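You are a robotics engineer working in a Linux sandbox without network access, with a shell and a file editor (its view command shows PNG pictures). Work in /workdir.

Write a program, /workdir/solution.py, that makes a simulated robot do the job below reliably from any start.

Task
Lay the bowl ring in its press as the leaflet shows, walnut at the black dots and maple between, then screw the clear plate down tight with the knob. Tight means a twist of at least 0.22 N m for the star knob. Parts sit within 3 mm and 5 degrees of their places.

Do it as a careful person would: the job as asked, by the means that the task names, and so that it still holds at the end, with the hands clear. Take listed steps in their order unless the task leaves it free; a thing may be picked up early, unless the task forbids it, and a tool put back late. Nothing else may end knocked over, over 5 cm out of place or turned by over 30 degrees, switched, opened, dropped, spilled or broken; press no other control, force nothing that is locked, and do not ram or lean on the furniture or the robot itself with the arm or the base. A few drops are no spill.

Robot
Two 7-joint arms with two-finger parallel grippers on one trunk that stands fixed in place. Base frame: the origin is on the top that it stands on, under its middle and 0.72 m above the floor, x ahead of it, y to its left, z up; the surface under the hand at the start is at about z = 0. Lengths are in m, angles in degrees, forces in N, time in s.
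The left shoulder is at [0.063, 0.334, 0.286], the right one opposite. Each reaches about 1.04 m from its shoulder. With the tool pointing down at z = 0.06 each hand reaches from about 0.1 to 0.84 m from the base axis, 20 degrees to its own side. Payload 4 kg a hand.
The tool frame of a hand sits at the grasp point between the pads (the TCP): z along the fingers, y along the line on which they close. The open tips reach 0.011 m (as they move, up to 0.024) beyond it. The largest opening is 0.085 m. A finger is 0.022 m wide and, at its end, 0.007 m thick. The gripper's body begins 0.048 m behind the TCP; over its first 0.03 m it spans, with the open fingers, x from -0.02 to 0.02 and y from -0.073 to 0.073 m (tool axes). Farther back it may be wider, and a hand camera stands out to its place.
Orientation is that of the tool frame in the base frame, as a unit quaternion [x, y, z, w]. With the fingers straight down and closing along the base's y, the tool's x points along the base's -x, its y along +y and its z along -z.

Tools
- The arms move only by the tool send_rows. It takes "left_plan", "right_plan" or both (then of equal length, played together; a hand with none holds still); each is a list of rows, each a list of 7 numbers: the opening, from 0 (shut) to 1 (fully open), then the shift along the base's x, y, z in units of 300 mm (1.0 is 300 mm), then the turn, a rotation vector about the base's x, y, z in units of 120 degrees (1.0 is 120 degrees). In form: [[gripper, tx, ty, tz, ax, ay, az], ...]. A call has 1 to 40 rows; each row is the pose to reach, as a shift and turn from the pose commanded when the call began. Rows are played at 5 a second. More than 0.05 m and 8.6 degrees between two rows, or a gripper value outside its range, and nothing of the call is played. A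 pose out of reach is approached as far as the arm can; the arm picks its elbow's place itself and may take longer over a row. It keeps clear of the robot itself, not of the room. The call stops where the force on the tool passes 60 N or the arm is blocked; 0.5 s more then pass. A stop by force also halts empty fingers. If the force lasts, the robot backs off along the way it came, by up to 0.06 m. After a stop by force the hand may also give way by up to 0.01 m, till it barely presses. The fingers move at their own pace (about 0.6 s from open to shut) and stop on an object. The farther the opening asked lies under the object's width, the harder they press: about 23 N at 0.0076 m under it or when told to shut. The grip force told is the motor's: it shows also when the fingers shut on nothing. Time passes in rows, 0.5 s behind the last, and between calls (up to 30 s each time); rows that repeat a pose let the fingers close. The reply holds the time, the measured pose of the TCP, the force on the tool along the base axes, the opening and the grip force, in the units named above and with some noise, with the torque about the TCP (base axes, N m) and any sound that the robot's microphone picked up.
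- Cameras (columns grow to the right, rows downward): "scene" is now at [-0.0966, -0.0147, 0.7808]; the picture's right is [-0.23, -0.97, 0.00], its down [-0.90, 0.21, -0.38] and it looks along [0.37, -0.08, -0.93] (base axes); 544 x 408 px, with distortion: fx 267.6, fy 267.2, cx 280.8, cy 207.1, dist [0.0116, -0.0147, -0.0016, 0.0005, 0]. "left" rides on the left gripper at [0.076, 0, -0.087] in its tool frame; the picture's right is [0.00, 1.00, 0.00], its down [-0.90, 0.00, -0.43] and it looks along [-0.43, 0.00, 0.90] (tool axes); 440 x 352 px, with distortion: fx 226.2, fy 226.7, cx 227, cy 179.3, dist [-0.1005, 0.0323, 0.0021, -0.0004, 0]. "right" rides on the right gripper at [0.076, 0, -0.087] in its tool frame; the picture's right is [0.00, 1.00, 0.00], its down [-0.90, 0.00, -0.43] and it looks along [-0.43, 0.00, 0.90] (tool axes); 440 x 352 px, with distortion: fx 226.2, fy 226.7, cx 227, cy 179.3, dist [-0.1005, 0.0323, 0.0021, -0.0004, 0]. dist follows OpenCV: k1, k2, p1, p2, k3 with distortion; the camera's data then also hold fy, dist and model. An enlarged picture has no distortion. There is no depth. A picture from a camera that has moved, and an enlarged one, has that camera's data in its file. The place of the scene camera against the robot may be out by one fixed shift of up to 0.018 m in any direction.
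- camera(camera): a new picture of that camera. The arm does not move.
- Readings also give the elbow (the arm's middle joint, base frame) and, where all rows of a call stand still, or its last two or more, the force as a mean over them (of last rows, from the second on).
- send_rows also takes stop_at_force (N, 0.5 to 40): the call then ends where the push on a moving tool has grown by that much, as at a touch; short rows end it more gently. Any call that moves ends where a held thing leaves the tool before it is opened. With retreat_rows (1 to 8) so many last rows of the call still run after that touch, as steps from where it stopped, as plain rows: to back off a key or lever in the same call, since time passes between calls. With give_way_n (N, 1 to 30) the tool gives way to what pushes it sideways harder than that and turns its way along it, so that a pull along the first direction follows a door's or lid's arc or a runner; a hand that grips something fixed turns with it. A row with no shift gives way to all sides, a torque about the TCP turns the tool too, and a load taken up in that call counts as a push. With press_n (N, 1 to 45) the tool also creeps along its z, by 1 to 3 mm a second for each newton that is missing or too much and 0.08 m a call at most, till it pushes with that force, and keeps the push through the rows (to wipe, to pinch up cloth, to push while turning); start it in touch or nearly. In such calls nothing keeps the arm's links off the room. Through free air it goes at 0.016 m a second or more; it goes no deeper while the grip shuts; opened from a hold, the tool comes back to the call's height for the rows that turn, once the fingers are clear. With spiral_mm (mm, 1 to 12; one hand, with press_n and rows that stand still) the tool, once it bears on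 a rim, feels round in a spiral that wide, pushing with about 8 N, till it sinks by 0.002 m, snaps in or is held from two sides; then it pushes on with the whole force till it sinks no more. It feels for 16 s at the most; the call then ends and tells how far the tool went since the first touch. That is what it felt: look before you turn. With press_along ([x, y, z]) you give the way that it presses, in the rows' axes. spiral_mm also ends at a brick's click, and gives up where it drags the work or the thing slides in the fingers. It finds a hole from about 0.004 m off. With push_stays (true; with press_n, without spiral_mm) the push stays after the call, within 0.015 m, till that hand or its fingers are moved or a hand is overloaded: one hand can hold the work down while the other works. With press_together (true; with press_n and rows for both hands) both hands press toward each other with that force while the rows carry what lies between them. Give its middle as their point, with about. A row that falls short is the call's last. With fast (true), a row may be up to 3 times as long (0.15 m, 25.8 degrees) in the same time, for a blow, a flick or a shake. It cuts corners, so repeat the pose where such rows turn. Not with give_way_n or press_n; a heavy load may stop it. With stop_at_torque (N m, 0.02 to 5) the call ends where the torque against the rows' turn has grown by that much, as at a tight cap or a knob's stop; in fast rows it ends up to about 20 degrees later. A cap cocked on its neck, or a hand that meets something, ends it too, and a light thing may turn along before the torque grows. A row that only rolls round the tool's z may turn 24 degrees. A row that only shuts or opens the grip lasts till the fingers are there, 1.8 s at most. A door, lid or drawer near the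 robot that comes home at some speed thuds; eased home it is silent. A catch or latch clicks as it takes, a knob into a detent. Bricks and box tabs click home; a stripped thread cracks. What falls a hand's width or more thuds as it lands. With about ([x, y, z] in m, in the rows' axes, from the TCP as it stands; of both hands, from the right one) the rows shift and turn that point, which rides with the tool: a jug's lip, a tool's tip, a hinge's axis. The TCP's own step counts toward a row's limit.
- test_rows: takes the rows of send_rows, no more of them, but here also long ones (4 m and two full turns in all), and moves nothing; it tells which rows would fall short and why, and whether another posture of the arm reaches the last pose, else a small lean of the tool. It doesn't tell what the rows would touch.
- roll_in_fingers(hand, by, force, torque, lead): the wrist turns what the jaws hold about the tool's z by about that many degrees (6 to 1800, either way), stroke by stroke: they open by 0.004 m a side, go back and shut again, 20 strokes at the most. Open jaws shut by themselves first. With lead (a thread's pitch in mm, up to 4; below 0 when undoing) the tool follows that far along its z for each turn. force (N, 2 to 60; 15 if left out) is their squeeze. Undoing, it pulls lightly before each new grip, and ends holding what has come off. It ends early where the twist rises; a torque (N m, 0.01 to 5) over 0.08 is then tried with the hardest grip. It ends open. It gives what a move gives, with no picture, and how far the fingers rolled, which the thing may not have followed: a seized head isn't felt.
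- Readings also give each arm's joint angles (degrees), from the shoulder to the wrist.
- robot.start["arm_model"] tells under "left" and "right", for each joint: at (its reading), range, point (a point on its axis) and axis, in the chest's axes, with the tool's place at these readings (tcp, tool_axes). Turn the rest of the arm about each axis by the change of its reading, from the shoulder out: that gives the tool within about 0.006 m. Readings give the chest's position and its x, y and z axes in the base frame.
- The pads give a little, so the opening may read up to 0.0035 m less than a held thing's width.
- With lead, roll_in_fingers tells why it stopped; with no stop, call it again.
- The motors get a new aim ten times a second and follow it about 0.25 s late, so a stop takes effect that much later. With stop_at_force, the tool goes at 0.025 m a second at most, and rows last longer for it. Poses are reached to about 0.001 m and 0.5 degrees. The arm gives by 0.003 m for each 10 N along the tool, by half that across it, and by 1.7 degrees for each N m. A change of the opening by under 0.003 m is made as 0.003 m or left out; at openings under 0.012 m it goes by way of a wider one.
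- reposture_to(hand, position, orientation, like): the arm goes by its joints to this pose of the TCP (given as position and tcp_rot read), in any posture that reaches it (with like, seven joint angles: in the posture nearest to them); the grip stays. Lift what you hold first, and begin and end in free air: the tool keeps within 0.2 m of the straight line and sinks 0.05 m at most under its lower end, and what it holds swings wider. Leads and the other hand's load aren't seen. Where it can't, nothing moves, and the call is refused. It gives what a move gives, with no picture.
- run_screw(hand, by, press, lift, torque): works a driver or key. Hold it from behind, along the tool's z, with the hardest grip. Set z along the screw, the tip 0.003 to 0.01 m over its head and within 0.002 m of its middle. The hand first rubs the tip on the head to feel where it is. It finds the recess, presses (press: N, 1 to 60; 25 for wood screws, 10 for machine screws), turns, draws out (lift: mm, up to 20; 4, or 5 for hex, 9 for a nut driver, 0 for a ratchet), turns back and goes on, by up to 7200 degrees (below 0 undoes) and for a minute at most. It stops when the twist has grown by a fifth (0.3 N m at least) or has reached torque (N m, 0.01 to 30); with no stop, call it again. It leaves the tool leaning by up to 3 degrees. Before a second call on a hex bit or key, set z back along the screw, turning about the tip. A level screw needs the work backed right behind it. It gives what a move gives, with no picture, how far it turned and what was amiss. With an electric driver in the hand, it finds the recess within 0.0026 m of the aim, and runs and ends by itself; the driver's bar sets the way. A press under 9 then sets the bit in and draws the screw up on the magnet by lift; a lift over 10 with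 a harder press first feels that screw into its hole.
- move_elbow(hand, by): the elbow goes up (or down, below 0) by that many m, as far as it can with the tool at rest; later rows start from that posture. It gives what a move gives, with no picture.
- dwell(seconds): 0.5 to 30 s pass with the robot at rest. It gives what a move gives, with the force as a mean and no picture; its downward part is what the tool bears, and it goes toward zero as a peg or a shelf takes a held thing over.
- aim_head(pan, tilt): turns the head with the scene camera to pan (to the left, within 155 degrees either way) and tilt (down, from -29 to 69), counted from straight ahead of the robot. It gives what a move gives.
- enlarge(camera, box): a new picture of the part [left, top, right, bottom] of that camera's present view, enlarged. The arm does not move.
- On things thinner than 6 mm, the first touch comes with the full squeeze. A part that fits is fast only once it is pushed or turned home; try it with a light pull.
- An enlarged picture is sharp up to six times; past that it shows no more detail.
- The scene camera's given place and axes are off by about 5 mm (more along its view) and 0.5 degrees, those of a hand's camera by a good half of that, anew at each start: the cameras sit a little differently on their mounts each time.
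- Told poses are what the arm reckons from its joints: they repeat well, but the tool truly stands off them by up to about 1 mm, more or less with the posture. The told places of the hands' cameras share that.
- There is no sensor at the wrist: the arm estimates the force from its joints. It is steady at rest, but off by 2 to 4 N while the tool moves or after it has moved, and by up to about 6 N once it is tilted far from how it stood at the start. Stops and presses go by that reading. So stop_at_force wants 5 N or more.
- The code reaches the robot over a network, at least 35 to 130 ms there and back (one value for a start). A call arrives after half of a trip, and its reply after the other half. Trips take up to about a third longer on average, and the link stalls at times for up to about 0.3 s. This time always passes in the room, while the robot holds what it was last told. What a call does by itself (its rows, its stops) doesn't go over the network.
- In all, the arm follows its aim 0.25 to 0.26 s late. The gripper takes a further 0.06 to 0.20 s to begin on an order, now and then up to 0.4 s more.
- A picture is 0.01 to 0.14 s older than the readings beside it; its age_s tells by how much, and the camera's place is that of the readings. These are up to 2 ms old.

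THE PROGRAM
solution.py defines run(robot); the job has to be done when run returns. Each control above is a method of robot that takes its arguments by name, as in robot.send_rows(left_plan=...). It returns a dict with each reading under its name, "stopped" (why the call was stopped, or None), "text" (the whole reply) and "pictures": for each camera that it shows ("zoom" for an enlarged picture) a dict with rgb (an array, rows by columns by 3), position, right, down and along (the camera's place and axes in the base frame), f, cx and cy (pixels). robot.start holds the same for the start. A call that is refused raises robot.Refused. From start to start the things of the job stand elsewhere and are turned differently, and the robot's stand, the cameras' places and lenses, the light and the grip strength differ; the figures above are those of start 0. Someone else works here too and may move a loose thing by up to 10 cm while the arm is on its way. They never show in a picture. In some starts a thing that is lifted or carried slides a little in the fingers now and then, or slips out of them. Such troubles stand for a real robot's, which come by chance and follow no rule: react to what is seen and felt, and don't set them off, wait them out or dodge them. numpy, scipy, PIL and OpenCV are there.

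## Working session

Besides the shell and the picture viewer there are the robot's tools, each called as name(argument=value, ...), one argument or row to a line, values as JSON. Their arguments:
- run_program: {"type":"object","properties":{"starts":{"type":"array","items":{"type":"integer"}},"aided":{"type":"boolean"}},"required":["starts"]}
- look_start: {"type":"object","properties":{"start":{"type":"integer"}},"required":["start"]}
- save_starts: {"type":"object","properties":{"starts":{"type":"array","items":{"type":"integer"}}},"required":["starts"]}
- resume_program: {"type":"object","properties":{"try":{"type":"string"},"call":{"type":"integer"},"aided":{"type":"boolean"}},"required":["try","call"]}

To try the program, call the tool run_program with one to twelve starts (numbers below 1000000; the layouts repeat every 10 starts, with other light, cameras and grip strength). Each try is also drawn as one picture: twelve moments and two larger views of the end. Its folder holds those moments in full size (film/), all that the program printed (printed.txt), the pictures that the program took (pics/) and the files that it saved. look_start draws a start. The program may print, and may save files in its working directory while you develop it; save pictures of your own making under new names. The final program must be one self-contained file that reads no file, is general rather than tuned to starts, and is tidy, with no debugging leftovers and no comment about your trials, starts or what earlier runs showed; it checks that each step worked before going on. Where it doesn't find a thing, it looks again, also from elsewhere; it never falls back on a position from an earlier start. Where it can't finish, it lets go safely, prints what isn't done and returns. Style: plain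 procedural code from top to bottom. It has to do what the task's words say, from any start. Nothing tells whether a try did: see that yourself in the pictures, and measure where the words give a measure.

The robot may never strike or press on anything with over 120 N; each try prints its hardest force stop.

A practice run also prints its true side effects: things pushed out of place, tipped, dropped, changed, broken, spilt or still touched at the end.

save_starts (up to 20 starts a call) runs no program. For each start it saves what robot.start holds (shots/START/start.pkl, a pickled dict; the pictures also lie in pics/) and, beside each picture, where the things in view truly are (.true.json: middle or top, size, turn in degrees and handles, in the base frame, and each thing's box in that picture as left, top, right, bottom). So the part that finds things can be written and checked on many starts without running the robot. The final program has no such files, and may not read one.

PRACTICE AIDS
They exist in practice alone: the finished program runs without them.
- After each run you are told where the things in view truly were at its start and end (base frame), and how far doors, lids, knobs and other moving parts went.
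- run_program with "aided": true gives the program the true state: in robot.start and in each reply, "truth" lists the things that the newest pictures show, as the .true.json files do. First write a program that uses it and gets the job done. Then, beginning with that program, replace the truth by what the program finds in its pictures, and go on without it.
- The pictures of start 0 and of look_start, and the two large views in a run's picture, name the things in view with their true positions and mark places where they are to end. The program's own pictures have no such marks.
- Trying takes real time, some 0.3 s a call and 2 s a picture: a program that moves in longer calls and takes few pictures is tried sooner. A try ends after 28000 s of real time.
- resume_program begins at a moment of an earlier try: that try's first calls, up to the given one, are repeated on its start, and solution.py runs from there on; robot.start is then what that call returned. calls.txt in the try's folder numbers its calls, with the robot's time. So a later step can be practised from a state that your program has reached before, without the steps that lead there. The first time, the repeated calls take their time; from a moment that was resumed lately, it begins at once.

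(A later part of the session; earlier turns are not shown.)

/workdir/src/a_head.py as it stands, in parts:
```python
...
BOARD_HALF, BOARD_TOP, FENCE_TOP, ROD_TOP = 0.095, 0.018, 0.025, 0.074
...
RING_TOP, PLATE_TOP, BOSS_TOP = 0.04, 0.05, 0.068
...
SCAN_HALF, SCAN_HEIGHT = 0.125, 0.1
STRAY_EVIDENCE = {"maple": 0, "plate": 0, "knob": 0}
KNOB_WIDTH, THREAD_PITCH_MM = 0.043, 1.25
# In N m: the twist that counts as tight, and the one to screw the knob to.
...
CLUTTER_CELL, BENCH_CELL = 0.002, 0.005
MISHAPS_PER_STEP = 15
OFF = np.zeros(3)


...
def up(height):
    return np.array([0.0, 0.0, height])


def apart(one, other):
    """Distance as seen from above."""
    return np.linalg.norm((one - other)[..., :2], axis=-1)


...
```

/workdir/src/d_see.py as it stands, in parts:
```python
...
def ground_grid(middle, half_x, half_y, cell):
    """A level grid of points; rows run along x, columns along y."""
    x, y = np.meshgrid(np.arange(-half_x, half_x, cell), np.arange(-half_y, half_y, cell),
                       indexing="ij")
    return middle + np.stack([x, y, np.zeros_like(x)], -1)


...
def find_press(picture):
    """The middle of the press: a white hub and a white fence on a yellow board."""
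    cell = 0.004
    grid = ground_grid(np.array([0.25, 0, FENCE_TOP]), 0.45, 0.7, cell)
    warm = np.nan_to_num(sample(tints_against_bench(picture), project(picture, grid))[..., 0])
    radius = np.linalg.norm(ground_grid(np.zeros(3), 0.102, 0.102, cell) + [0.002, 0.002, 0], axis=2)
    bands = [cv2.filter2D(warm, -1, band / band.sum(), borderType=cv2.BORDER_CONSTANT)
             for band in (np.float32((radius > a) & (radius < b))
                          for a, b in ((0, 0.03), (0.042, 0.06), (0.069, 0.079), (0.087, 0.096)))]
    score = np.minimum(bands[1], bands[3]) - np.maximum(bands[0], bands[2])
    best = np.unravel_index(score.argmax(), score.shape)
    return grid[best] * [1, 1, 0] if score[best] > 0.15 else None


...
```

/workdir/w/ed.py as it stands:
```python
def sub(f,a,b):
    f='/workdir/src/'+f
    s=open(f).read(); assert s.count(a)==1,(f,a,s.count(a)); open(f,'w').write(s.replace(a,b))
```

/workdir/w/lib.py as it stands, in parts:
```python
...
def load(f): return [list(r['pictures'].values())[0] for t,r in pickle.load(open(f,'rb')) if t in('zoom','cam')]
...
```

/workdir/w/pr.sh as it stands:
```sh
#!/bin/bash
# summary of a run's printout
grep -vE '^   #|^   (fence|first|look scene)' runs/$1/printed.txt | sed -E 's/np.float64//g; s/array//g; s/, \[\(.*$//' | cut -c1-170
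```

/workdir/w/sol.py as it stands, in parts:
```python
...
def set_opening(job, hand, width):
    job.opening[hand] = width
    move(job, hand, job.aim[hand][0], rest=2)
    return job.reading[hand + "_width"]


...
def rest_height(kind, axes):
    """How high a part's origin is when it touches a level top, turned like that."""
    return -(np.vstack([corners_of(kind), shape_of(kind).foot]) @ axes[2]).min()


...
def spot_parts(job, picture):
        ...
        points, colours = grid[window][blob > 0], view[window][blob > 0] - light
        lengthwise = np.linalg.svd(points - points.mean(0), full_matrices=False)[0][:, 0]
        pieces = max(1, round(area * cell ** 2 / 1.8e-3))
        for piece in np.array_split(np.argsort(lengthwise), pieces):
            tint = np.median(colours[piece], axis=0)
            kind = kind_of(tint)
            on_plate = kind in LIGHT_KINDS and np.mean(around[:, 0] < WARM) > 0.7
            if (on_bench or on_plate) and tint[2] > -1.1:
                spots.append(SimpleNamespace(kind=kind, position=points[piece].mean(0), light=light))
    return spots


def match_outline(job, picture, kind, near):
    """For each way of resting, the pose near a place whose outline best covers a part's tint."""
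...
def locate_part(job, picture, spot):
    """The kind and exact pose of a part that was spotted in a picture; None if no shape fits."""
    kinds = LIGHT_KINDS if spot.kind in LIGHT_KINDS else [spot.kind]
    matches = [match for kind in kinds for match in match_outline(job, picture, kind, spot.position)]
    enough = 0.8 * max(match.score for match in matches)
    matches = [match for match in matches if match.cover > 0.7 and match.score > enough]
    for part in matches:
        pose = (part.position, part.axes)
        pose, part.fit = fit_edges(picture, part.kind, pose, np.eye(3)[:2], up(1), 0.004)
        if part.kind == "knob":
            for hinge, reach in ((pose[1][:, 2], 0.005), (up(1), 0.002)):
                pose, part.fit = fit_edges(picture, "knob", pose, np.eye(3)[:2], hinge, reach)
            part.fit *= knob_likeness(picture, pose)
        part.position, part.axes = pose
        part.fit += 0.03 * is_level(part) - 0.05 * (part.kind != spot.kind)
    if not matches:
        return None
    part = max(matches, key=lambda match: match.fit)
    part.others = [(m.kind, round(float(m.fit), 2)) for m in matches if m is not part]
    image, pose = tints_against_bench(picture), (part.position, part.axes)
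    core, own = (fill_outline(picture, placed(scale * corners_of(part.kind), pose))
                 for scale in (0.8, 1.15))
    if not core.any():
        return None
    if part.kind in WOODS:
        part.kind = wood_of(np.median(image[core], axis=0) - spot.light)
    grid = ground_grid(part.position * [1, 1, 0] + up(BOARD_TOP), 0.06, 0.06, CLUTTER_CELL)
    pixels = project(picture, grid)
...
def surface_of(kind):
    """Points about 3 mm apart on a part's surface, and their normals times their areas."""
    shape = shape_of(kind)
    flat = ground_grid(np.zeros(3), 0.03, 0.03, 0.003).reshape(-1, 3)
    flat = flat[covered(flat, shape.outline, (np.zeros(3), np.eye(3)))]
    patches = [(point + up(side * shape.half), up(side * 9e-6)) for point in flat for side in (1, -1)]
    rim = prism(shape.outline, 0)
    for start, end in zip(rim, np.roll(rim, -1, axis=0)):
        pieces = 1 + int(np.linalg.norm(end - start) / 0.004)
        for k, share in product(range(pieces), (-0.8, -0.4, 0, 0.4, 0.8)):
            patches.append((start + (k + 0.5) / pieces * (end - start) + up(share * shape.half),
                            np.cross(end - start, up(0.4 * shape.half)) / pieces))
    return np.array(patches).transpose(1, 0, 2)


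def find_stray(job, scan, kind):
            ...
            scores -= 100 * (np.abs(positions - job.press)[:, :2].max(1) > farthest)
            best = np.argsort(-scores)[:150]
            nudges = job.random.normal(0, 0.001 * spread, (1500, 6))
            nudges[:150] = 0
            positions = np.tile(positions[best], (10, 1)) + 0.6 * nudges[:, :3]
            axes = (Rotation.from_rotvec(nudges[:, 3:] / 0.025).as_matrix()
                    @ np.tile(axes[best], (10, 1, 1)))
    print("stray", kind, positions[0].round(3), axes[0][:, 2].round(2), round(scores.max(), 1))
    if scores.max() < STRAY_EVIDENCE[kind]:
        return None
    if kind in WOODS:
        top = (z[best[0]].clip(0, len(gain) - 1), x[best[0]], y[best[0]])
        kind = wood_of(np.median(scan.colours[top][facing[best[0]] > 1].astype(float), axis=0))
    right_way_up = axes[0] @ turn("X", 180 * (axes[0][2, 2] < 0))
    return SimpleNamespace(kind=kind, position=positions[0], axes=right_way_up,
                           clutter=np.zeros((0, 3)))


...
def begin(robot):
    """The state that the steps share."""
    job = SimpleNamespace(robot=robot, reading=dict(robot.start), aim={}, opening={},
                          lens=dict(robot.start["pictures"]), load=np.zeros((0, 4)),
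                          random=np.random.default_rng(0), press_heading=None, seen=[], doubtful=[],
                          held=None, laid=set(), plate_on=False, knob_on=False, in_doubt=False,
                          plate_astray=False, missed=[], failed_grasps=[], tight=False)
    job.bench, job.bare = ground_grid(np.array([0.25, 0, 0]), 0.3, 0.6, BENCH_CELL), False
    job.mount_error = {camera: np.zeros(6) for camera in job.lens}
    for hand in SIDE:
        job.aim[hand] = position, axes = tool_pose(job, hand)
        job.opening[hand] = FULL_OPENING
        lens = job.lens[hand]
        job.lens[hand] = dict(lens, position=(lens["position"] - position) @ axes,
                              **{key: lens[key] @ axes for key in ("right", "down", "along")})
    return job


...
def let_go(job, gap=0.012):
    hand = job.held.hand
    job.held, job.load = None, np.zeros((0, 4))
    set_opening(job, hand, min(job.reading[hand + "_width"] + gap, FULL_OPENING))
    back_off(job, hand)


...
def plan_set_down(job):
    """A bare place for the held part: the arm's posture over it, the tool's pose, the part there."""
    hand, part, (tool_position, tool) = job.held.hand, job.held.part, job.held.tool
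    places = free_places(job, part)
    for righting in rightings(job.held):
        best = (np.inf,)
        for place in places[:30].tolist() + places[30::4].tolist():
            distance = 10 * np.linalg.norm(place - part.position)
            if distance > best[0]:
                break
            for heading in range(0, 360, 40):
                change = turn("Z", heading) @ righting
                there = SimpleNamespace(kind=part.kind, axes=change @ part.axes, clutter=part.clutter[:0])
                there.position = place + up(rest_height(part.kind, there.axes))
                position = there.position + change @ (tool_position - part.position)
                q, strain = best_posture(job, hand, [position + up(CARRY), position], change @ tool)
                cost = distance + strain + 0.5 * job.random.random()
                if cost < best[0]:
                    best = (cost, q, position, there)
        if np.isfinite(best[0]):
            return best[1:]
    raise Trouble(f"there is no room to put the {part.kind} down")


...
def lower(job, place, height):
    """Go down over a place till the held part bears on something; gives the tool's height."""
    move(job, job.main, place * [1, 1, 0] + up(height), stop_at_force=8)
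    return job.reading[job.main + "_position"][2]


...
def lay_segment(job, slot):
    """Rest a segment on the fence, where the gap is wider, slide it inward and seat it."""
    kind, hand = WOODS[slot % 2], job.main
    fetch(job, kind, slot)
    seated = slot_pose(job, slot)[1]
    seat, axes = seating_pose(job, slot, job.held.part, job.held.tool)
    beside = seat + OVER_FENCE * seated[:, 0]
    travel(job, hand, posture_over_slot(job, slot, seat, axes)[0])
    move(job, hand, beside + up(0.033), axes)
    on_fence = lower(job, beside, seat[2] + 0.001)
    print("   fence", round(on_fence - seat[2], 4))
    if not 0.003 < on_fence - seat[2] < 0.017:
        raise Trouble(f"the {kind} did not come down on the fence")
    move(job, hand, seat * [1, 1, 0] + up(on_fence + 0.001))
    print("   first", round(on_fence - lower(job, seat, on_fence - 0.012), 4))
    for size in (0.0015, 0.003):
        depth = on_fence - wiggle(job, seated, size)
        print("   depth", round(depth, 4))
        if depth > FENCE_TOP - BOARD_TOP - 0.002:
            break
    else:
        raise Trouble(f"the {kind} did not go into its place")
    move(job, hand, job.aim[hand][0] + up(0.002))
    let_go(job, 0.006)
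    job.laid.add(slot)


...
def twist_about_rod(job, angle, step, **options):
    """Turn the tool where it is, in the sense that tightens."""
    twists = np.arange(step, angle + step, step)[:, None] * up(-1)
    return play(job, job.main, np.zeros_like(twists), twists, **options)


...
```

```bash
cd /workdir; cat src/i_clamp.py src/j_main.py src/dev.py w/build.sh; ls runs | tail -20; ls runs/030_start10 runs/030_start10/film
```

```text
# ---------------------------------------------------------------- plate and knob

def over_rod(job, height):
    """A posture over the rod from which the wrist can turn far in the sense that tightens."""
    postures = [best_posture(job, job.main, job.press + up(height), tool_axes(level(heading)))[0]
                for heading in range(0, 360, 20)]
    return min((q for q in postures if q is not None), default=None,
               key=lambda q: abs(SIDE[job.main] * q[6] + 135))


def gap_under(job, kind):
    """How far the plate or the knob is above its seat, as seen from over the rod; None if unseen."""
    seat = job.press + up(rest_height(kind, np.eye(3)) + (RING_TOP if kind == "plate" else BOSS_TOP))
    picture = take_picture(job, job.main, seat, 0.045)
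    slides = [job.aim[job.main][1][:, 1], up(1)]
    fits = [fit_edges(picture, kind, (seat + up(gap), turn("Z", heading)), slides, up(1), 0.004)
            for gap in (0, 0.006) for heading in range(0, shape_of(kind).period, 15)]
    pose, fit = max(fits, key=lambda option: option[1])
    print("   gap", kind, (pose[0] - seat).round(4), round(heading_of(pose[1][:, 0]), 1), round(fit, 2))
    return pose[0][2] - seat[2] if fit > 0.42 and apart(pose[0], seat) < 0.003 else None


def is_down(job, kind):
    gap = gap_under(job, kind)
    return gap is not None and gap < 0.003


def twist_about_rod(job, angle, step, **options):
    """Turn the tool where it is, in the sense that tightens."""
    twists = np.arange(step, angle + step, step)[:, None] * up(-1)
    return play(job, job.main, np.zeros_like(twists), twists, **options)


def lay_plate(job):
    """Thread the plate on the rod, boss up, and lower it onto the ring."""
    hand = job.main
    fetch(job, "plate")
    hang = job.held.tool[0][2]
    travel(job, hand, posture_over(job, hand, job.press, hang + CARRY, [0]))
    move(job, hand, job.press + OFF + up(hang + ROD_TOP + 0.012))
    height = lower(job, job.press + OFF, hang + RING_TOP - 0.004)
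    if height > hang + ROD_TOP - 0.008:
        move(job, hand, job.aim[hand][0], rest=3, press_n=10, spiral_mm=4)
        height = lower(job, tool_pose(job, hand)[0], hang + RING_TOP - 0.004)
    print("   plate at", round(height - hang - RING_TOP, 4))
    if height > hang + RING_TOP + 0.012:
        raise Trouble("the plate did not go down the rod")
    let_go(job)
    move(job, hand, job.press + up(HOVER))
    job.plate_on = is_down(job, "plate")
    if not job.plate_on:
        job.in_doubt = job.plate_astray = True
        raise Trouble("the plate does not lie flat on the ring")


def start_knob(job):
    """Press the knob on the rod and turn it till a light pull no longer takes it off."""
    hand = job.main
    fetch(job, "knob")
    hang = job.held.tool[0][2]
    travel(job, hand, over_rod(job, hang + CARRY))
    height = lower(job, job.press + OFF, hang + ROD_TOP - 0.004)
    print("   knob at", round(height - hang - ROD_TOP, 4))
    if height > hang + ROD_TOP + 0.012:
        raise Trouble("the knob did not come down on the rod")
    twist_about_rod(job, 280, 14, press_n=7)
    if comes_free(job):
        raise Trouble("the knob did not take the thread")
    job.knob_on = True
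    let_go(job)


def straddle_knob(job):
    """Bring the open fingers down round the knob on the rod."""
    hand = job.main
    set_opening(job, hand, KNOB_WIDTH + 0.02)
    travel(job, hand, over_rod(job, HOVER))
    gap = gap_under(job, "knob")
    if gap is None:
        job.knob_on, job.in_doubt = False, True
        raise Trouble("the knob is not on the rod")
    star = job.press + up(BOSS_TOP + gap + rest_height("knob", np.eye(3)))
    if move(job, hand, star + up(FINGER_TIP - shape_of("knob").depth), stop_at_force=10)["stopped"]:
        raise Trouble("the fingers did not get round the knob")


def measure_twist(job):
    """Turn the knob on till the fingers slip on it; gives the twist that it withstands."""
    key = job.main + "_wrist_torque"
    idle = twist_about_rod(job, 12, 4)[key][2]
    set_opening(job, job.main, SHUT)
    try:
        twist = twist_about_rod(job, 40, 4)[key][2] - idle
        print("   twist", twist)
        return twist
    finally:
        set_opening(job, job.main, KNOB_WIDTH + 0.02)


def tighten_knob(job):
    """Run the knob down, then check by the twist and by eye that it is tight on the plate."""
    hand = job.main
    straddle_knob(job)
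    for _ in range(5):
        if command(job, hand, "roll_in_fingers", by=1800, force=15, torque=TIGHTEN_TO,
                   lead=THREAD_PITCH_MM)["stopped"]:
            break
    back_off(job, hand)
    straddle_knob(job)
    tight = any(measure_twist(job) > 1.5 * TIGHT for _ in range(3))
    back_off(job, hand)
    job.tight = tight and is_down(job, "knob")
    if not job.tight:
        raise Trouble("the knob is not tight on the plate")


# ---------------------------------------------------------------- the job

def next_step(job):
    """Do the first thing that is still to be done, in the order of the leaflet."""
    open_slots = [slot for slot in (0, 2, 4, 6, 1, 3, 5, 7) if slot not in job.laid]
    if job.press_heading is None:
        calibrate(job)
    elif job.in_doubt:
        inspect_press(job)
    elif open_slots:
        lay_segment(job, open_slots[0])
        job.in_doubt = len(open_slots) == 1
    elif not job.plate_on:
        lay_plate(job)
    elif not job.knob_on:
        start_knob(job)
    else:
        tighten_knob(job)


def note_mishap(job):
    """A part that was in the hand near the press may have ended up on it."""
    if job.held and apart(job.aim[job.held.hand][0], job.press) < 0.27:
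        job.in_doubt = True
        job.plate_astray |= job.held.part.kind == "plate"


def free_hands(job):
    """Put down what is still held, and bring the hands up."""
    if job.held and holds(job):
        lift(job)
        set_aside(job)
    elif job.held:
        let_go(job)
    for hand in SIDE:
        back_off(job, hand)


def work(job):
    """Go on, after mishaps too, till the knob is tight or one step has failed too often."""
    mishaps = Counter()
    while not job.tight:
        try:
            free_hands(job)
            next_step(job)
        except Trouble as trouble:
            print(f"Mishap: {trouble}.")
            progress = len(job.laid) + job.plate_on + job.knob_on
            mishaps[progress] += 1
            if mishaps[progress] == MISHAPS_PER_STEP:
                raise
            note_mishap(job)


def stand_clear(job):
    """Leave nothing in the hands and the arms out of the way, as far as that can be done."""
    for step, *arguments in ((free_hands,), (park, "left"), (park, "right")) * 2:
        try:
            step(job, *arguments)
        except Trouble as trouble:
            print(f"Mishap: {trouble}.")


def run(robot):
    job = begin(robot)
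    try:
        survey(job)
    except Trouble as trouble:
        print(f"Nothing is done: {trouble}.")
        return
    try:
        work(job)
        print("The ring is laid and the plate is screwed down tight.")
    except Trouble:
        steps = {f"{8 - len(job.laid)} segments are not laid": len(job.laid) == 8,
                 "the plate is not on": job.plate_on, "the knob is not tight": job.tight}
        print("Giving up:", "; ".join(text for text, done in steps.items() if not done) + ".")
    stand_clear(job)


import pickle, time
_run = run
class _Proxy:
    def __init__(s, robot):
        s._r = robot; s.start = robot.start; s.Refused = robot.Refused; s.log = [('start', {}, robot.start)]
    def __getattr__(s, name):
        def call(**kw):
            try:
                r = getattr(s._r, name)(**kw)
            except s._r.Refused as e:
                print('   REFUSED', name, e); raise
            s.log.append((name, kw, r))
            h = kw.get('hand') or ('left' if 'left_plan' in kw else 'right')
            if h + '_position' in r:
                extra = [l for l in r['text'].split('\n') if not l.startswith(('left_', 'right_', 'chest', 'head', 'time', 'left joints', 'right joints'))]
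                if name == 'roll_in_fingers': extra.append(str(r[h + '_wrist_torque']))
                print('   #%d %s %.1fs %s' % (len(s.log) - 1, name[:5], r['time_s'], h[0]), r[h + '_position'], r[h + '_ft_force'], r[h + '_width'], r[h + '_grip_force'], [int(a) for a in r[h + '_joint angles']], *extra)
            else:
                print('   #%d %s' % (len(s.log) - 1, name), r['text'][:200] if name == 'test_rows' else '')
            return r
        return call
def run(robot):
    p = _Proxy(robot); t = time.time()
    try:
        _run(p)
    finally:
        pickle.dump(p.log, open('log.pkl', 'wb')); print('real', round(time.time() - t))

def revive(robot, name, found=None):
    L = pickle.load(open(f'/workdir/runs/{name}/log.pkl', 'rb'))
    job = begin(SimpleNamespace(start=L[0][2])); survey(job); del L
    if found is None:
        line = [l for l in open(f'/workdir/runs/{name}/printed.txt') if l.startswith('calibrated')][0]
        found = eval(line[line.index('['):line.index(']') + 1])
    found = np.array(found); shift = np.array([*found[:2], 0]) - job.press
    job.press, job.press_heading = job.press + shift, found[2]
    job.mount_error[job.main] = found[3:]
    job.mount_error["scene"][:3] = [shift @ job.lens["scene"][key] for key in ("right", "down", "along")]
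    job.wall.middle, job.leaflet.middle = job.wall.middle + shift, job.leaflet.middle + shift
    job.robot = robot; job.reading.update(robot.start)
    for h in SIDE: job.aim[h] = tool_pose(job, h); job.opening[h] = min(0.085, job.reading[h + '_width'])
    return job
#!/bin/bash
cd /workdir; cat src/[a-k]_*.py > w/sol.py; cat w/sol.py $1 src/dev.py > solution.py; python3 -m py_compile solution.py
020_start5
021_start5
022_start5
023_start5
024_start0
024_start1
025_start2
025_start3
025_start6
025_start8
026_start3
027_start3
028_start13
029_start10
029_start12
029_start18
029_start23
030_start10
030_start12
030_start4
runs/030_start10:
calls.txt
film
film.png
log.pkl
pics
printed.txt
solution.py

runs/030_start10/film:
00_0s.png
01_36s.png
02_97s.png
03_149s.png
04_203s.png
05_290s.png
06_422s.png
07_537s.png
08_623s.png
09_731s.png
10_850s.png
11_1046s.png
```

View /workdir/runs/030_start10/film.png

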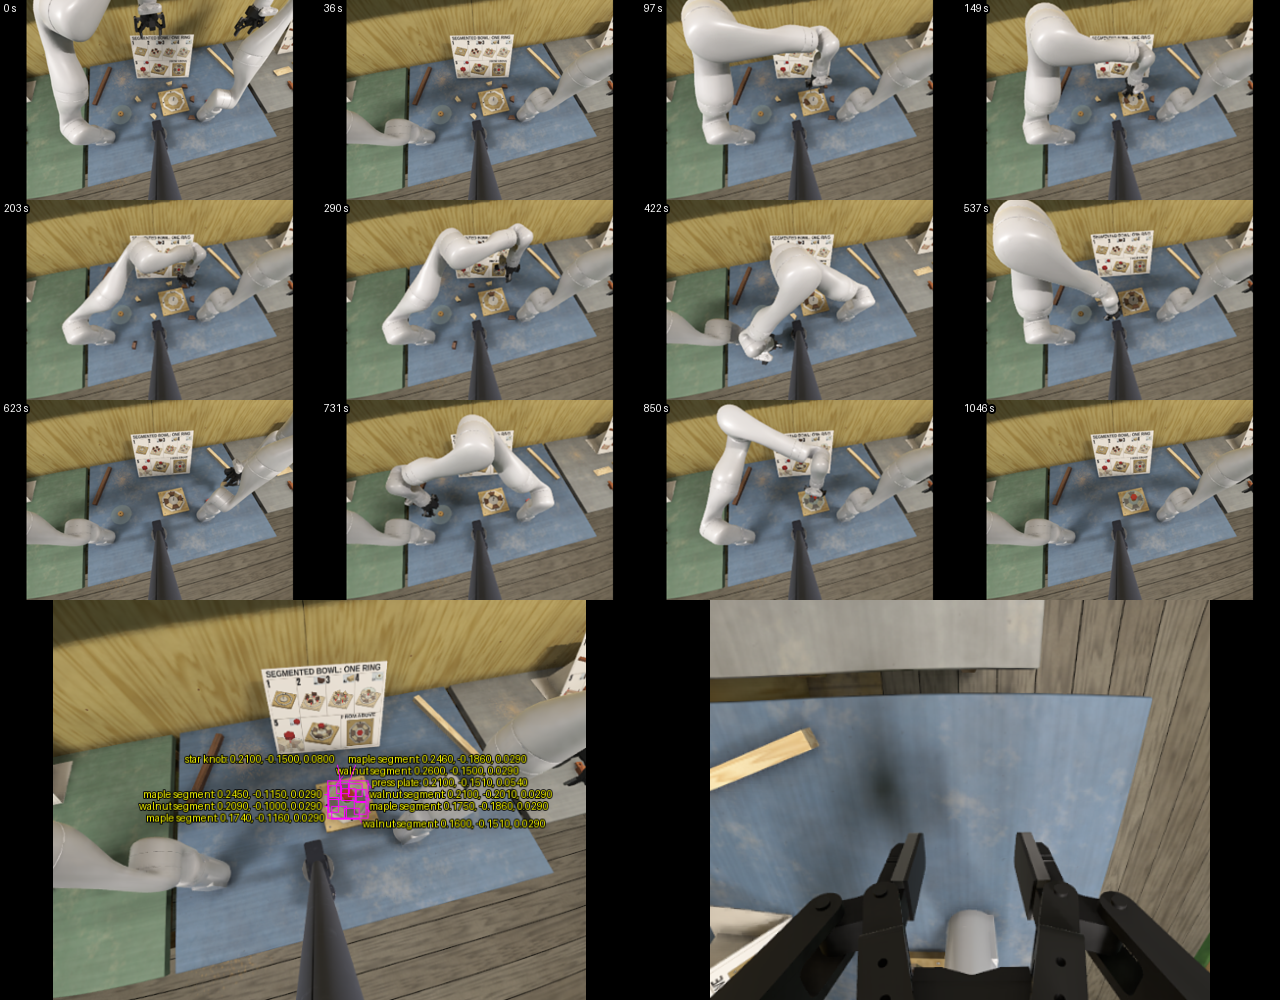

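```bash
cd /workdir; w/pr.sh 030_start12 | grep -v "^   slot\|^   look"; echo ------; w/pr.sh 030_start4 | grep -v "^   slot\|^   look"; cat shots/10/*scene*.true.json 2>/dev/null | head -80; ls shots/10 shots/10/*
```

```text
calibrated 4 [0.25937, -0.20004, -0.11435, 0.00022, 0.00224, -0.00404, -0.00421, -0.00191, -0.00102] 1.36
grasp walnut left 0 [-0.29 -0.96 -0.  ] 0.028 True 0.0 1.5
   depth 0.007
grasp walnut left 0 [ 0.03  1.   -0.  ] 0.028 True 0.0 2.0
   depth 0.0069
grasp walnut left 26 [-0.21  0.98 -0.  ] 0.052 False 0.0 15.4
   set aside at [ 0.11  -0.1    0.011] [ 0. -0.  1.]
grasp walnut left 0 [-0.98 -0.21  0.  ] 0.028 True 0.0 1.0
   depth 0.0069
grasp walnut left 0 [ 0.97 -0.24  0.  ] 0.028 True 0.0 1.2
   depth 0.007
grasp maple right 0 [-0.72  0.7   0.  ] 0.028 False 0.0 7.6
   set aside at [ 0.35  -0.04   0.011] [0. 0. 1.]
grasp maple left 0 [-1.    0.08  0.  ] 0.028 True 0.0 1.9
   depth 0.0067
grasp maple left 0 [ 0.67 -0.75  0.  ] 0.028 True 0.0 2.5
   depth 0.0073
grasp maple left 0 [-0.97  0.24 -0.  ] 0.028 True 0.0 1.2
   depth 0.0072
grasp maple right 0 [-0.44  0.9  -0.  ] 0.028 False 0.0 7.4
   set aside at [ 0.13  -0.06   0.011] [0. 0. 1.]
grasp maple left 0 [-0.57 -0.82 -0.  ] 0.028 True 0.0 1.9
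   depth 0.0072
grasp plate right 0 [-1.   -0.09 -0.  ] 0.036 False 0.0 7.5
   set aside at [0.25  0.06  0.019] [ 0. -0.  1.]
grasp plate left 0 [-0.44  0.9  -0.  ] 0.036 True 0.0 0.5
   plate at 0.0006
   gap plate [ 0.      0.     -0.0004] 2.5 0.63
grasp knob left 13 [-0.37  0.93  0.  ] 0.043 False 0.0 8.0
   set aside at [ 0.11  -0.18   0.017] [-0.  0.  1.]
grasp knob left 0 [ 0.75  0.67 -0.  ] 0.043 True 0.0 0.3
   knob at 0.0017
   gap knob [-0.0006  0.0002  0.005 ] -1.1 0.68
   gap knob [-0.0005  0.0002 -0.001 ] 17.5 0.68
   twist 1.0
   gap knob [-0.0003  0.0008 -0.0006] -8.0 0.68
The ring is laid and the plate is screwed down tight.
real 812
------
calibrated 4 [0.21153, 0.14977, -0.2549, 0.00041, -0.00256, -0.00066, -0.00234, 0.00151, 0.0005] 0.62
grasp walnut right 0 [-0.99  0.12  0.  ] 0.028 True 0.0 2.5
   depth 0.0061
grasp walnut right 0 [ 0.9  -0.44  0.  ] 0.028 True 0.0 1.2
   depth 0.0061
grasp walnut right 13 [ 0.41  0.91 -0.  ] 0.028 False 0.0 7.5
   set aside at [0.21  0.32  0.011] [0. 0. 1.]
grasp walnut right 0 [-0.9  -0.43  0.  ] 0.028 True 0.0 2.4
Mishap: the walnut did not come along.
stray maple [0.165 0.236 0.047] [-0.39  0.92  0.  ] -18.5
grasp walnut right 0 [-1.   0.1 -0. ] 0.028 True 0.0 2.3
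   depth 0.0075
grasp walnut right 0 [-0.76 -0.65  0.  ] 0.028 True 0.0 1.9
   depth 0.0071
grasp maple right 26 [ 0.08 -1.    0.  ] 0.052 False 0.0 15.2
   set aside at [0.21  0.32  0.011] [0. 0. 1.]
grasp maple right 0 [-0.11 -0.99  0.  ] 0.028 True 0.0 3.5
   depth 0.0073
grasp maple right 0 [ 0.5  -0.86  0.  ] 0.028 True 0.0 2.1
   depth 0.0071
grasp maple right 13 [ 0.87  0.49 -0.  ] 0.028 False 0.0 8.0
   set aside at [0.25  0.32  0.011] [0. 0. 1.]
grasp maple right 0 [ 0.98 -0.19 -0.  ] 0.028 True 0.0 0.8
   depth 0.0076
grasp maple left 39 [-0.78  0.62  0.  ] 0.028 False 0.0 12.4
   set aside at [0.19  0.32  0.011] [0. 0. 1.]
grasp maple left 26 [-0.2   0.98  0.  ] 0.028 False 0.0 10.4
   set aside at [ 0.19  -0.02   0.011] [0. 0. 1.]
grasp maple right 0 [ 0.78 -0.62 -0.  ] 0.028 True 0.0 2.3
   depth 0.0073
grasp plate left 0 [-0.19 -0.98 -0.  ] 0.036 False 0.0 7.2
   set aside at [ 0.27  -0.06   0.019] [0. 0. 1.]
grasp plate right 0 [ 1.   -0.03  0.  ] 0.036 True 0.0 0.5
Mishap: stopped (right hand): the held thing left the tool; the commanded pose is now the measured one.
stray plate [0.151 0.212 0.034] [ 0.71 -0.71 -0.01] -4.9
grasp plate right 0 [-0.28 -0.96 -0.  ] 0.036 True 0.0 0.5
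   plate at 0.0002
   gap plate [ 0.      0.0002 -0.0003] -2.1 0.61
grasp knob right 0 [-0.22 -0.98 -0.  ] 0.043 True 0.0 0.1
   knob at 0.001
   gap knob [-0.0001  0.0002  0.0053] 5.3 0.69
   gap knob [-0.0001  0.0002 -0.001 ] 8.8 0.7
   twist 0.6900000000000001
   gap knob [ 0.0001  0.0001 -0.0011] 39.2 0.7
The ring is laid and the plate is screwed down tight.
real 967
shots/10/start.pkl

shots/10:
pics
start.pkl

shots/10/pics:
000_left.json
000_left.png
000_left.true.json
000_right.json
000_right.png
000_right.true.json
000_scene.json
000_scene.png
000_scene.true.json
```

```bash
cd /workdir; python3 - <<'E'
import json
d=json.load(open('shots/10/pics/000_scene.true.json'))
print(json.dumps(d)[:3500])
E
grep -n "enlar" runs/030_start10/printed.txt | tr '\n' ' '; cat w/lp.py
```

```text
{"time_s": 0.0, "things": [{"name": "walnut segment", "centre": [0.196, -0.292, 0.011], "size": [0.052, 0.028, 0.022], "yaw": 161.0, "tilt": 0, "foot_top_z": [0.0, 0.022], "box": [334, 195, 343, 210]}, {"name": "walnut segment", "centre": [0.061, -0.243, 0.011], "size": [0.052, 0.028, 0.022], "yaw": 77.0, "tilt": 0, "foot_top_z": [0.0, 0.022], "box": [329, 235, 345, 245]}, {"name": "maple segment", "centre": [0.131, 0.01, 0.011], "size": [0.052, 0.028, 0.022], "yaw": 30.0, "tilt": 0, "foot_top_z": [0.0, 0.022], "box": [251, 230, 267, 245]}, {"name": "walnut segment", "centre": [0.208, -0.005, 0.011], "size": [0.052, 0.028, 0.022], "yaw": 155.0, "tilt": 0, "foot_top_z": [0.0, 0.022], "box": [255, 209, 266, 224]}, {"name": "maple segment", "centre": [0.36, -0.16, 0.011], "size": [0.052, 0.028, 0.022], "yaw": -85.0, "tilt": 0, "foot_top_z": [0.0, 0.022], "box": [284, 165, 297, 177]}, {"name": "walnut segment", "centre": [0.313, -0.268, 0.011], "size": [0.052, 0.028, 0.022], "yaw": 72.0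, "tilt": 0, "foot_top_z": [0.0, 0.022], "box": [315, 171, 329, 181]}, {"name": "maple segment", "centre": [0.283, 0.102, 0.011], "size": [0.052, 0.028, 0.022], "yaw": -153.0, "tilt": 0, "foot_top_z": [0.0, 0.022], "box": [221, 195, 234, 209]}, {"name": "press plate", "centre": [0.197, 0.231, 0.014], "size": [0.142, 0.142, 0.028], "yaw": -89.0, "tilt": 0, "foot_top_z": [0.0, 0.028], "box": [173, 214, 215, 254]}, {"name": "long maple strip", "centre": [0.46, -0.65, 0.011], "size": [0.38, 0.028, 0.022], "yaw": 18.0, "tilt": 0, "foot_top_z": [0.0, 0.022], "box": [367, 97, 424, 160]}, {"name": "bowl ring leaflet", "centre": [0.528, -0.143, 0.133], "size": [0.42, 0.193, 0.265], "yaw": -102.0, "tilt": 0, "foot_top_z": [0.0, 0.265], "box": [211, 70, 342, 160]}]}
3:   #3 enlarge  5:   #5 enlarge  7:   #7 enlarge  9:   #9 enlarge  15:   #14 enlarge  17:   #15 enlarge  19:   #16 enlarge  22:   #17 enlarge  24:   #18 enlarge  26:   #19 enlarge  30:   #20 enlarge  32:   #21 enlarge  36:   #22 enlarge  43:   #27 enlarge  56:   #37 enlarge  58:   #39 enlarge  60:   #41 enlarge  62:   #43 enlarge  64:   #45 enlarge  66:   #47 enlarge  87:   #57 enlarge  89:   #59 enlarge  91:   #61 enlarge  93:   #63 enlarge  95:   #65 enlarge  97:   #67 enlarge  123:   #81 enlarge  125:   #83 enlarge  127:   #85 enlarge  129:   #87 enlarge  131:   #89 enlarge  133:   #91 enlarge  161:   #107 enlarge  163:   #109 enlarge  165:   #111 enlarge  167:   #113 enlarge  169:   #115 enlarge  171:   #117 enlarge  184:   #120 enlarge  207:   #137 enlarge  213:   #141 enlarge  231:   #156 enlarge  254:   #173 enlarge  277:   #192 enlarge  278:   #193 enlarge  286:   #199 enlarge  304:   #215 enlarge  307:   #216 enlarge  314:   #221 enlarge  338:   #238 enlarge  360:   #255 enlarge  382:   #272 enlarge  405:   #291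 enlarge  409:   #295 enlarge  411:   #296 enlarge  416:   #299 enlarge  438:   #317 enlarge  459:   #334 enlarge  461:   #336 enlarge  463:   #338 enlarge  465:   #340 enlarge  467:   #342 enlarge  469:   #344 enlarge  486:   #352 enlarge  507:   #370 enlarge  521:   #382 enlarge  527:   #386 enlarge  545:   #401 enlarge  563:   #417 enlarge  572:   #425 enlarge  581:   #432 enlarge  import sys,pickle,cv2,numpy as np
# lp.py run cols scale idx...
L=pickle.load(open(f'runs/{sys.argv[1]}/log.pkl','rb'))
cols=int(sys.argv[2]); sc=float(sys.argv[3]); ims=[]
for i in map(int,sys.argv[4:]):
    for k,p in L[i][2]['pictures'].items():
        im=cv2.resize(p['rgb'],(int(440*sc),int(352*sc)),interpolation=cv2.INTER_AREA if sc<1 else cv2.INTER_CUBIC)
        im=(255*(im/255)**0.8).astype(np.uint8); cv2.putText(im,str(i),(5,25),0,0.8,(255,255,0),2); ims.append(im)
while len(ims)%cols: ims.append(ims[0]*0)
cv2.imwrite('w/a.png',np.vstack([np.hstack(ims[k:k+cols]) for k in range(0,len(ims),cols)])[...,::-1])
```

```bash
cd /workdir; python3 w/lp.py 030_start10 3 1.4 334 336 338 340 342 344
```

```text
(no output)
```

View /workdir/w/a.png

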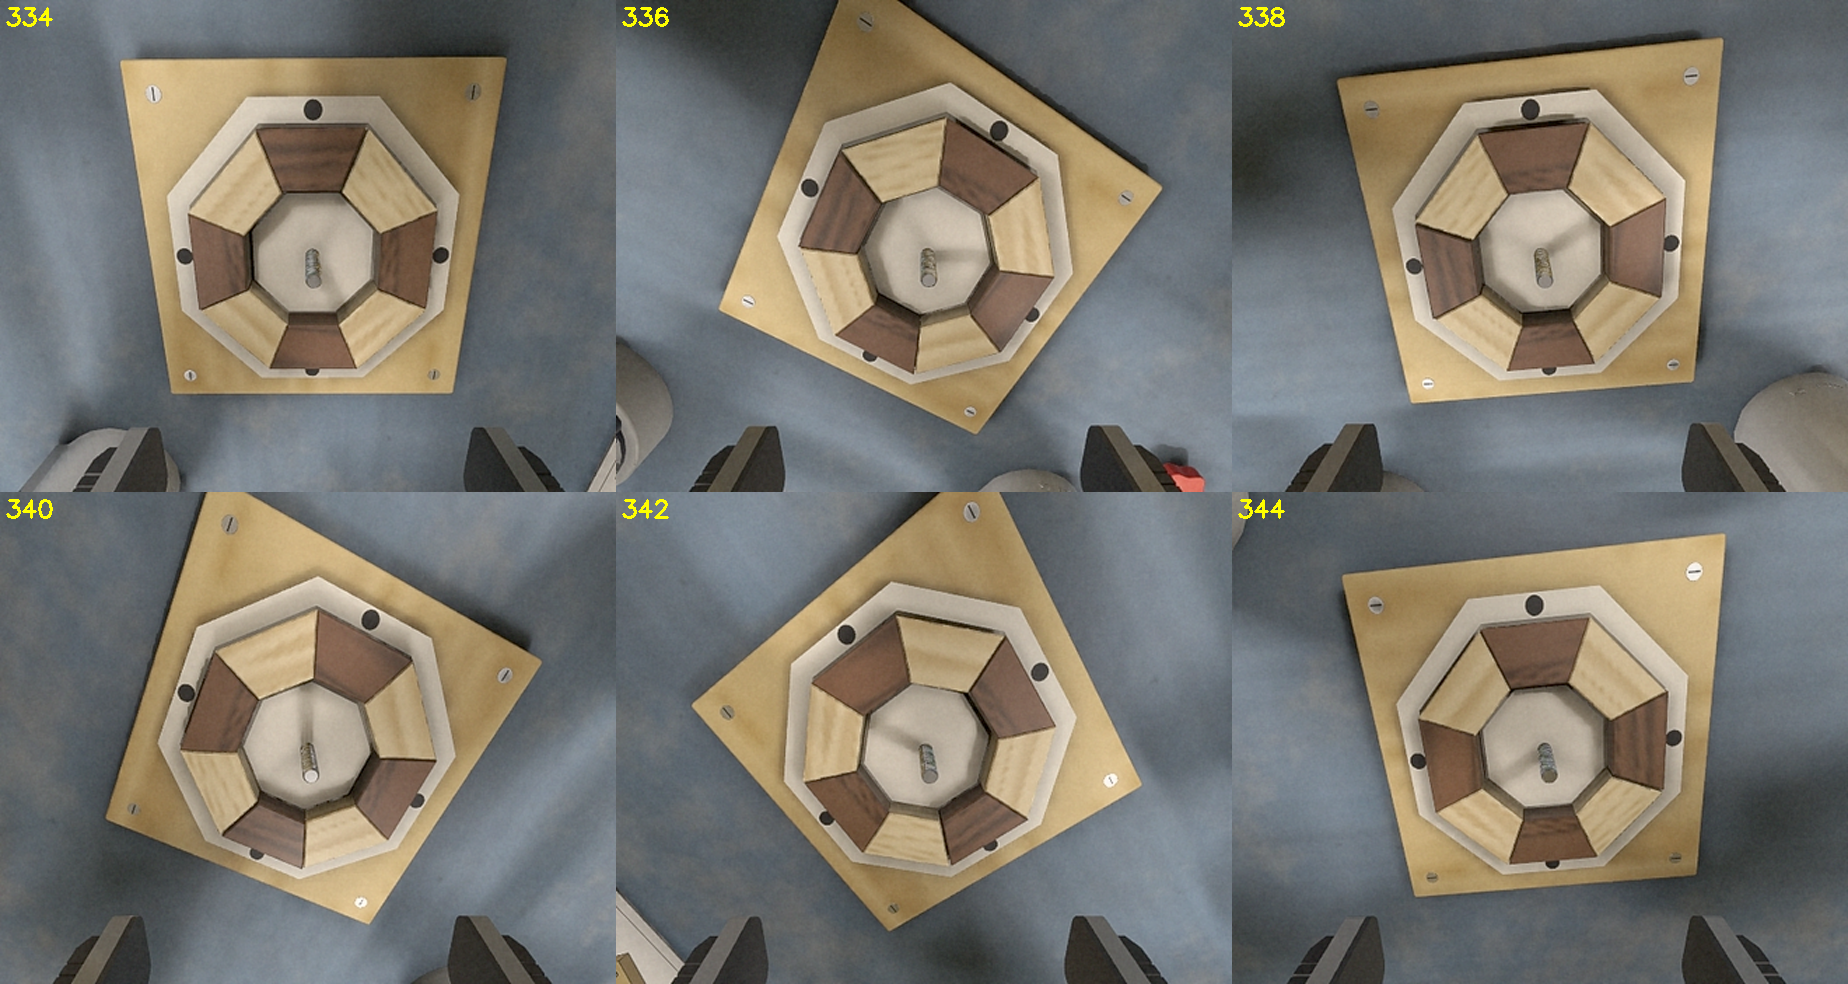

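```bash
cd /workdir; cp -r src w/src_030; cat w/ed.py; cat src/x7.py src/x8.py src/x9.py; awk 'length>100{print FILENAME": "FNR": "length}' src/[a-k]_*.py; grep -n "print(" src/[a-k]_*.py | cut -c1-80
```

```text
def sub(f,a,b):
    f='/workdir/src/'+f
    s=open(f).read(); assert s.count(a)==1,(f,a,s.count(a)); open(f,'w').write(s.replace(a,b))


def run(robot):
    job = revive(robot, '017_start5')
    job.laid = set(range(8)); job.plate_on = True
    hand = job.main
    print(is_down(job, 'plate'))
    job.seen = [SimpleNamespace(kind='knob', position=np.array([0.4533, 0.0189, 0.0165]), axes=turn('Z', 5), clutter=np.zeros((0, 3)))]
    for off in (0.004, 0.0025, 0.0015, 0):
        OFF[0] = off
        try:
            start_knob(job); break
        except Trouble as t:
            print('T', off, t); free_hands(job)
    work(job); stand_clear(job)


def run(robot):
    job = revive(robot, '017_start5')
    job.laid = set(range(8)); job.plate_on = True; job.knob_on = True
    hand = job.main
    def show(tag):
        r = robot._r.camera(camera=hand)
        t = [t for t in r.get('truth') or [] if 'knob' in t['name'] or 'plate' in t['name']]
        print('>>', tag, job.reading[hand + '_wrist_torque'], job.reading[hand + '_grip_force'], [(x['yaw'], x['foot_top_z']) for x in t])
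    show('open')
    for lim in (0.3, 0.4, 0.5, 0.5, 0.6, 0.6, 2, 2):
        twist_about_rod(job, 9, 3); show('idle')
        set_opening(job, hand, SHUT); show('shut')
        r = twist_about_rod(job, 30, 3, stop_at_torque=lim); show(f'stop {lim}')
        set_opening(job, hand, KNOB_WIDTH + 0.02); show('open')

import re
def run(robot):
    job = begin(robot); survey(job); job.press = np.array([0.16, 0.2, 0]); job.press_heading = 0
    hand = job.main
    park(job, 'left')
    col = np.array([0.06, 0.33, 0])
    for head in (135, 315, 90, 45, 225):
        axes = tool_axes(level(head))
        set_opening(job, hand, 0.085)
        travel(job, hand, best_posture(job, hand, job.press + np.array([0.02, -0.02, HOVER]), axes)[0])
        p0 = job.aim[hand][0]
        for op in (0.085, 0.04, 0.028):
            set_opening(job, hand, op)
            for pitch in ((0, 13, -13, 26, -26) if op == 0.04 and head in (135, 315) else (0,)):
                out = []
                tw = axes[:, 1] * pitch / 120
                for z in (0.17, 0.125, 0.085, 0.052):
                    end = job.press + 0.1 * level(135) + up(z)
                    rows = [[op / 0.085, *(up(z - HOVER) / 0.3), *tw], [op / 0.085, *((end - p0) / 0.3), *tw]]
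                    t = robot._r.test_rows(right_plan=rows)['text']
                    m = re.search(r'row (\d+): ([^;]*); short by ([\d.]+) m and ([\d.]+)', t)
                    out.append(m and (m[1], m[2][-12:], round(100 - 1000 * float(m[3])), m[4]))
                print(head, op, pitch, out)
src/d_see.py: 160: 101
src/e_parts.py: 107: 101
src/e_parts.py: 235: 101
src/f_scan.py: 97: 102
src/f_survey.py: 97: 217
src/g_fetch.py: 108: 146
src/g_fetch.py: 234: 101
src/g_fetch.py: 245: 106
src/i_clamp.py: 12: 101
src/i_clamp.py: 13: 101
src/i_clamp.py: 19: 104
src/f_scan.py:88:    print("   slot", slot, heights[top].round(3), accord[top].r
src/f_scan.py:145:    print("stray", kind, positions[0].round(3), axes[0][:, 2].
src/f_survey.py:74:    print("calibrated", len(views), found.round(5).tolist(), 
src/f_survey.py:97:        print("   look", camera, spot.kind, spot.position[:2]
src/g_fetch.py:108:    print("grasp", part.kind, best.hand, best.pitch, best.clo
src/g_fetch.py:261:    print("   set aside at", part.position.round(3), part.axe
src/h_lay.py:31:    print("   fence", round(on_fence - seat[2], 4))
src/h_lay.py:35:    print("   first", round(on_fence - lower(job, seat, on_fence
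src/h_lay.py:38:        print("   depth", round(depth, 4))
src/i_clamp.py:19:    print("   gap", kind, (pose[0] - seat).round(4), round(hea
src/i_clamp.py:45:    print("   plate at", round(height - hang - RING_TOP, 4))
src/i_clamp.py:63:    print("   knob at", round(height - hang - ROD_TOP, 4))
src/i_clamp.py:94:        print("   twist", twist)
src/j_main.py:47:            print(f"Mishap: {trouble}.")
src/j_main.py:61:            print(f"Mishap: {trouble}.")
src/j_main.py:69:        print(f"Nothing is done: {trouble}.")
src/j_main.py:73:        print("The ring is laid and the plate is screwed down t
src/j_main.py:77:        print("Giving up:", "; ".join(text for text, done in st
```

```bash
cd /workdir; cat > /tmp/e1.py <<'E'
import sys,re; sys.path.insert(0,'w')
from ed import sub
sub('a_head.py','STRAY_EVIDENCE = {"maple": 0, "plate": 0, "knob": 0}\n','')
sub('a_head.py','OFF = np.zeros(3)\n','')
sub('f_scan.py','scores.max() < STRAY_EVIDENCE[kind]','scores.max() < 0')
sub('h_lay.py','''    print("   first", round(on_fence - lower(job, seat, on_fence - 0.012), 4))\n''','''    lower(job, seat, on_fence - 0.012)\n''')
sub('i_clamp.py','job.press + OFF + up(hang','job.press + up(hang')
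sub('i_clamp.py','lower(job, job.press + OFF, hang + RING_TOP','lower(job, job.press, hang + RING_TOP')
sub('i_clamp.py','lower(job, job.press + OFF, hang + ROD_TOP','lower(job, job.press, hang + ROD_TOP')
sub('e_parts.py','''for m in matches if m is not part]\n''','''for m in matches if m is not part]  #DEV\n''')
sub('i_clamp.py','''        twist = twist_about_rod(job, 40, 4)[key][2] - idle
        print("   twist", twist)
        return twist
''','''        return twist_about_rod(job, 40, 4)[key][2] - idle
''')
sub('i_clamp.py','''    finally:
        set_opening(job, job.main, KNOB_WIDTH + 0.02)''','''    finally:
        print("   twist", job.reading[key][2] - idle)
        set_opening(job, job.main, KNOB_WIDTH + 0.02)''')
import glob
for f in glob.glob('src/[a-i]_*.py'):
    s=open(f).read().split('\n')
    s=[l+'  #DEV' if l.strip().startswith('print(') else l for l in s]
    open(f,'w').write('\n'.join(s))
# long lines
sub('d_see.py','''    radius = np.linalg.norm(ground_grid(np.zeros(3), 0.102, 0.102, cell) + [0.002, 0.002, 0], axis=2)
''','''    radius = apart(ground_grid(np.zeros(3), 0.102, 0.102, cell), -cell / 2)
''')
sub('e_parts.py','''                spots.append(SimpleNamespace(kind=kind, position=points[piece].mean(0), light=light))
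''','''                position = points[piece].mean(0)
                spots.append(SimpleNamespace(kind=kind, position=position, light=light))
''')
sub('e_parts.py','''    matches = [match for kind in kinds for match in match_outline(job, picture, kind, spot.position)]
''','''    matches = sum((match_outline(job, picture, kind, spot.position) for kind in kinds), [])
''')
sub('f_scan.py','''    patches = [(point + up(side * shape.half), up(side * 9e-6)) for point in flat for side in (1, -1)]
''','''    patches = [(point + up(side * shape.half), up(side * 0.003 ** 2))
               for point in flat for side in (1, -1)]
''')
sub('g_fetch.py','''"""A bare place for the held part: the arm's posture over it, the tool's pose, the part there."""''','''"""For a bare place: the arm's posture over it, the tool's position and the part there."""''')
sub('g_fetch.py','''                there = SimpleNamespace(kind=part.kind, axes=change @ part.axes, clutter=part.clutter[:0])
''','''                there = SimpleNamespace(kind=part.kind, axes=change @ part.axes, clutter=NO_POINTS)
''')
sub('f_scan.py','''    return SimpleNamespace(kind=kind, position=positions[0], axes=right_way_up,
                           clutter=np.zeros((0, 3)))''','''    return SimpleNamespace(kind=kind, position=positions[0], axes=right_way_up, clutter=NO_POINTS)''')
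sub('a_head.py','MISHAPS_PER_STEP = 15\n','MISHAPS_PER_STEP = 15\nNO_POINTS, NO_BALLS = np.zeros((0, 3)), np.zeros((0, 4))\n')
sub('g_fetch.py','job.held, job.load = None, np.zeros((0, 4))','job.held, job.load = None, NO_BALLS')
sub('i_clamp.py','''    """How far the plate or the knob is above its seat, as seen from over the rod; None if unseen."""
    seat = job.press + up(rest_height(kind, np.eye(3)) + (RING_TOP if kind == "plate" else BOSS_TOP))
''','''    """How far the plate or the knob is above its seat, seen from over the rod; None if unseen."""
    under = RING_TOP if kind == "plate" else BOSS_TOP
    seat = job.press + up(under + rest_height(kind, np.eye(3)))
''')
sub('f_survey.py','''    job = SimpleNamespace(robot=robot, reading=dict(robot.start), aim={}, opening={},
                          lens=dict(robot.start["pictures"]), load=np.zeros((0, 4)),
                          random=np.random.default_rng(0), press_heading=None, seen=[], doubtful=[],
                          held=None, laid=set(), plate_on=False, knob_on=False, in_doubt=False,
                          plate_astray=False, missed=[], failed_grasps=[], tight=False)
    job.bench, job.bare = ground_grid(np.array([0.25, 0, 0]), 0.3, 0.6, BENCH_CELL), False
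    job.mount_error = {camera: np.zeros(6) for camera in job.lens}
''','''    job = SimpleNamespace(robot=robot, random=np.random.default_rng(0))
    # The robot: its readings, what each hand was last told, what is held, and the cameras.
    job.reading, job.aim, job.opening = dict(robot.start), {}, {}
    job.held, job.load = None, NO_BALLS
    job.lens = dict(robot.start["pictures"])
    job.mount_error = {camera: np.zeros(6) for camera in job.lens}
    # The bench: where it is bare, the loose parts seen on it, and where taking one has failed.
    job.bench, job.bare = ground_grid(np.array([0.25, 0, 0]), 0.3, 0.6, BENCH_CELL), False
    job.seen, job.doubtful, job.missed, job.failed_grasps = [], [], [], []
    # The press: what is done, and whether it has to be inspected.
    job.press_heading, job.laid = None, set()
    job.plate_on = job.knob_on = job.tight = job.in_doubt = job.plate_astray = False
''')
E
python3 /tmp/e1.py
cat > w/build.sh <<'E'
#!/bin/bash
# build.sh <main.py> : dev build;  build.sh final : the final file
cd /workdir; cat src/[a-k]_*.py > w/sol.py; grep -v '#DEV$' w/sol.py > w/final.py
if [ "$1" = final ]; then cp w/final.py solution.py; else cat w/sol.py $1 src/dev.py > solution.py; fi
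python3 -m py_compile solution.py w/final.py
E
w/build.sh src/x0.py; awk 'length>100{print FNR": "length}' w/final.py; wc -l w/final.py; python3 -m pyflakes w/final.py 2>&1 | head; cat src/x0.py
```

```text
1650 w/final.py
python3.13: No module named pyflakes
```

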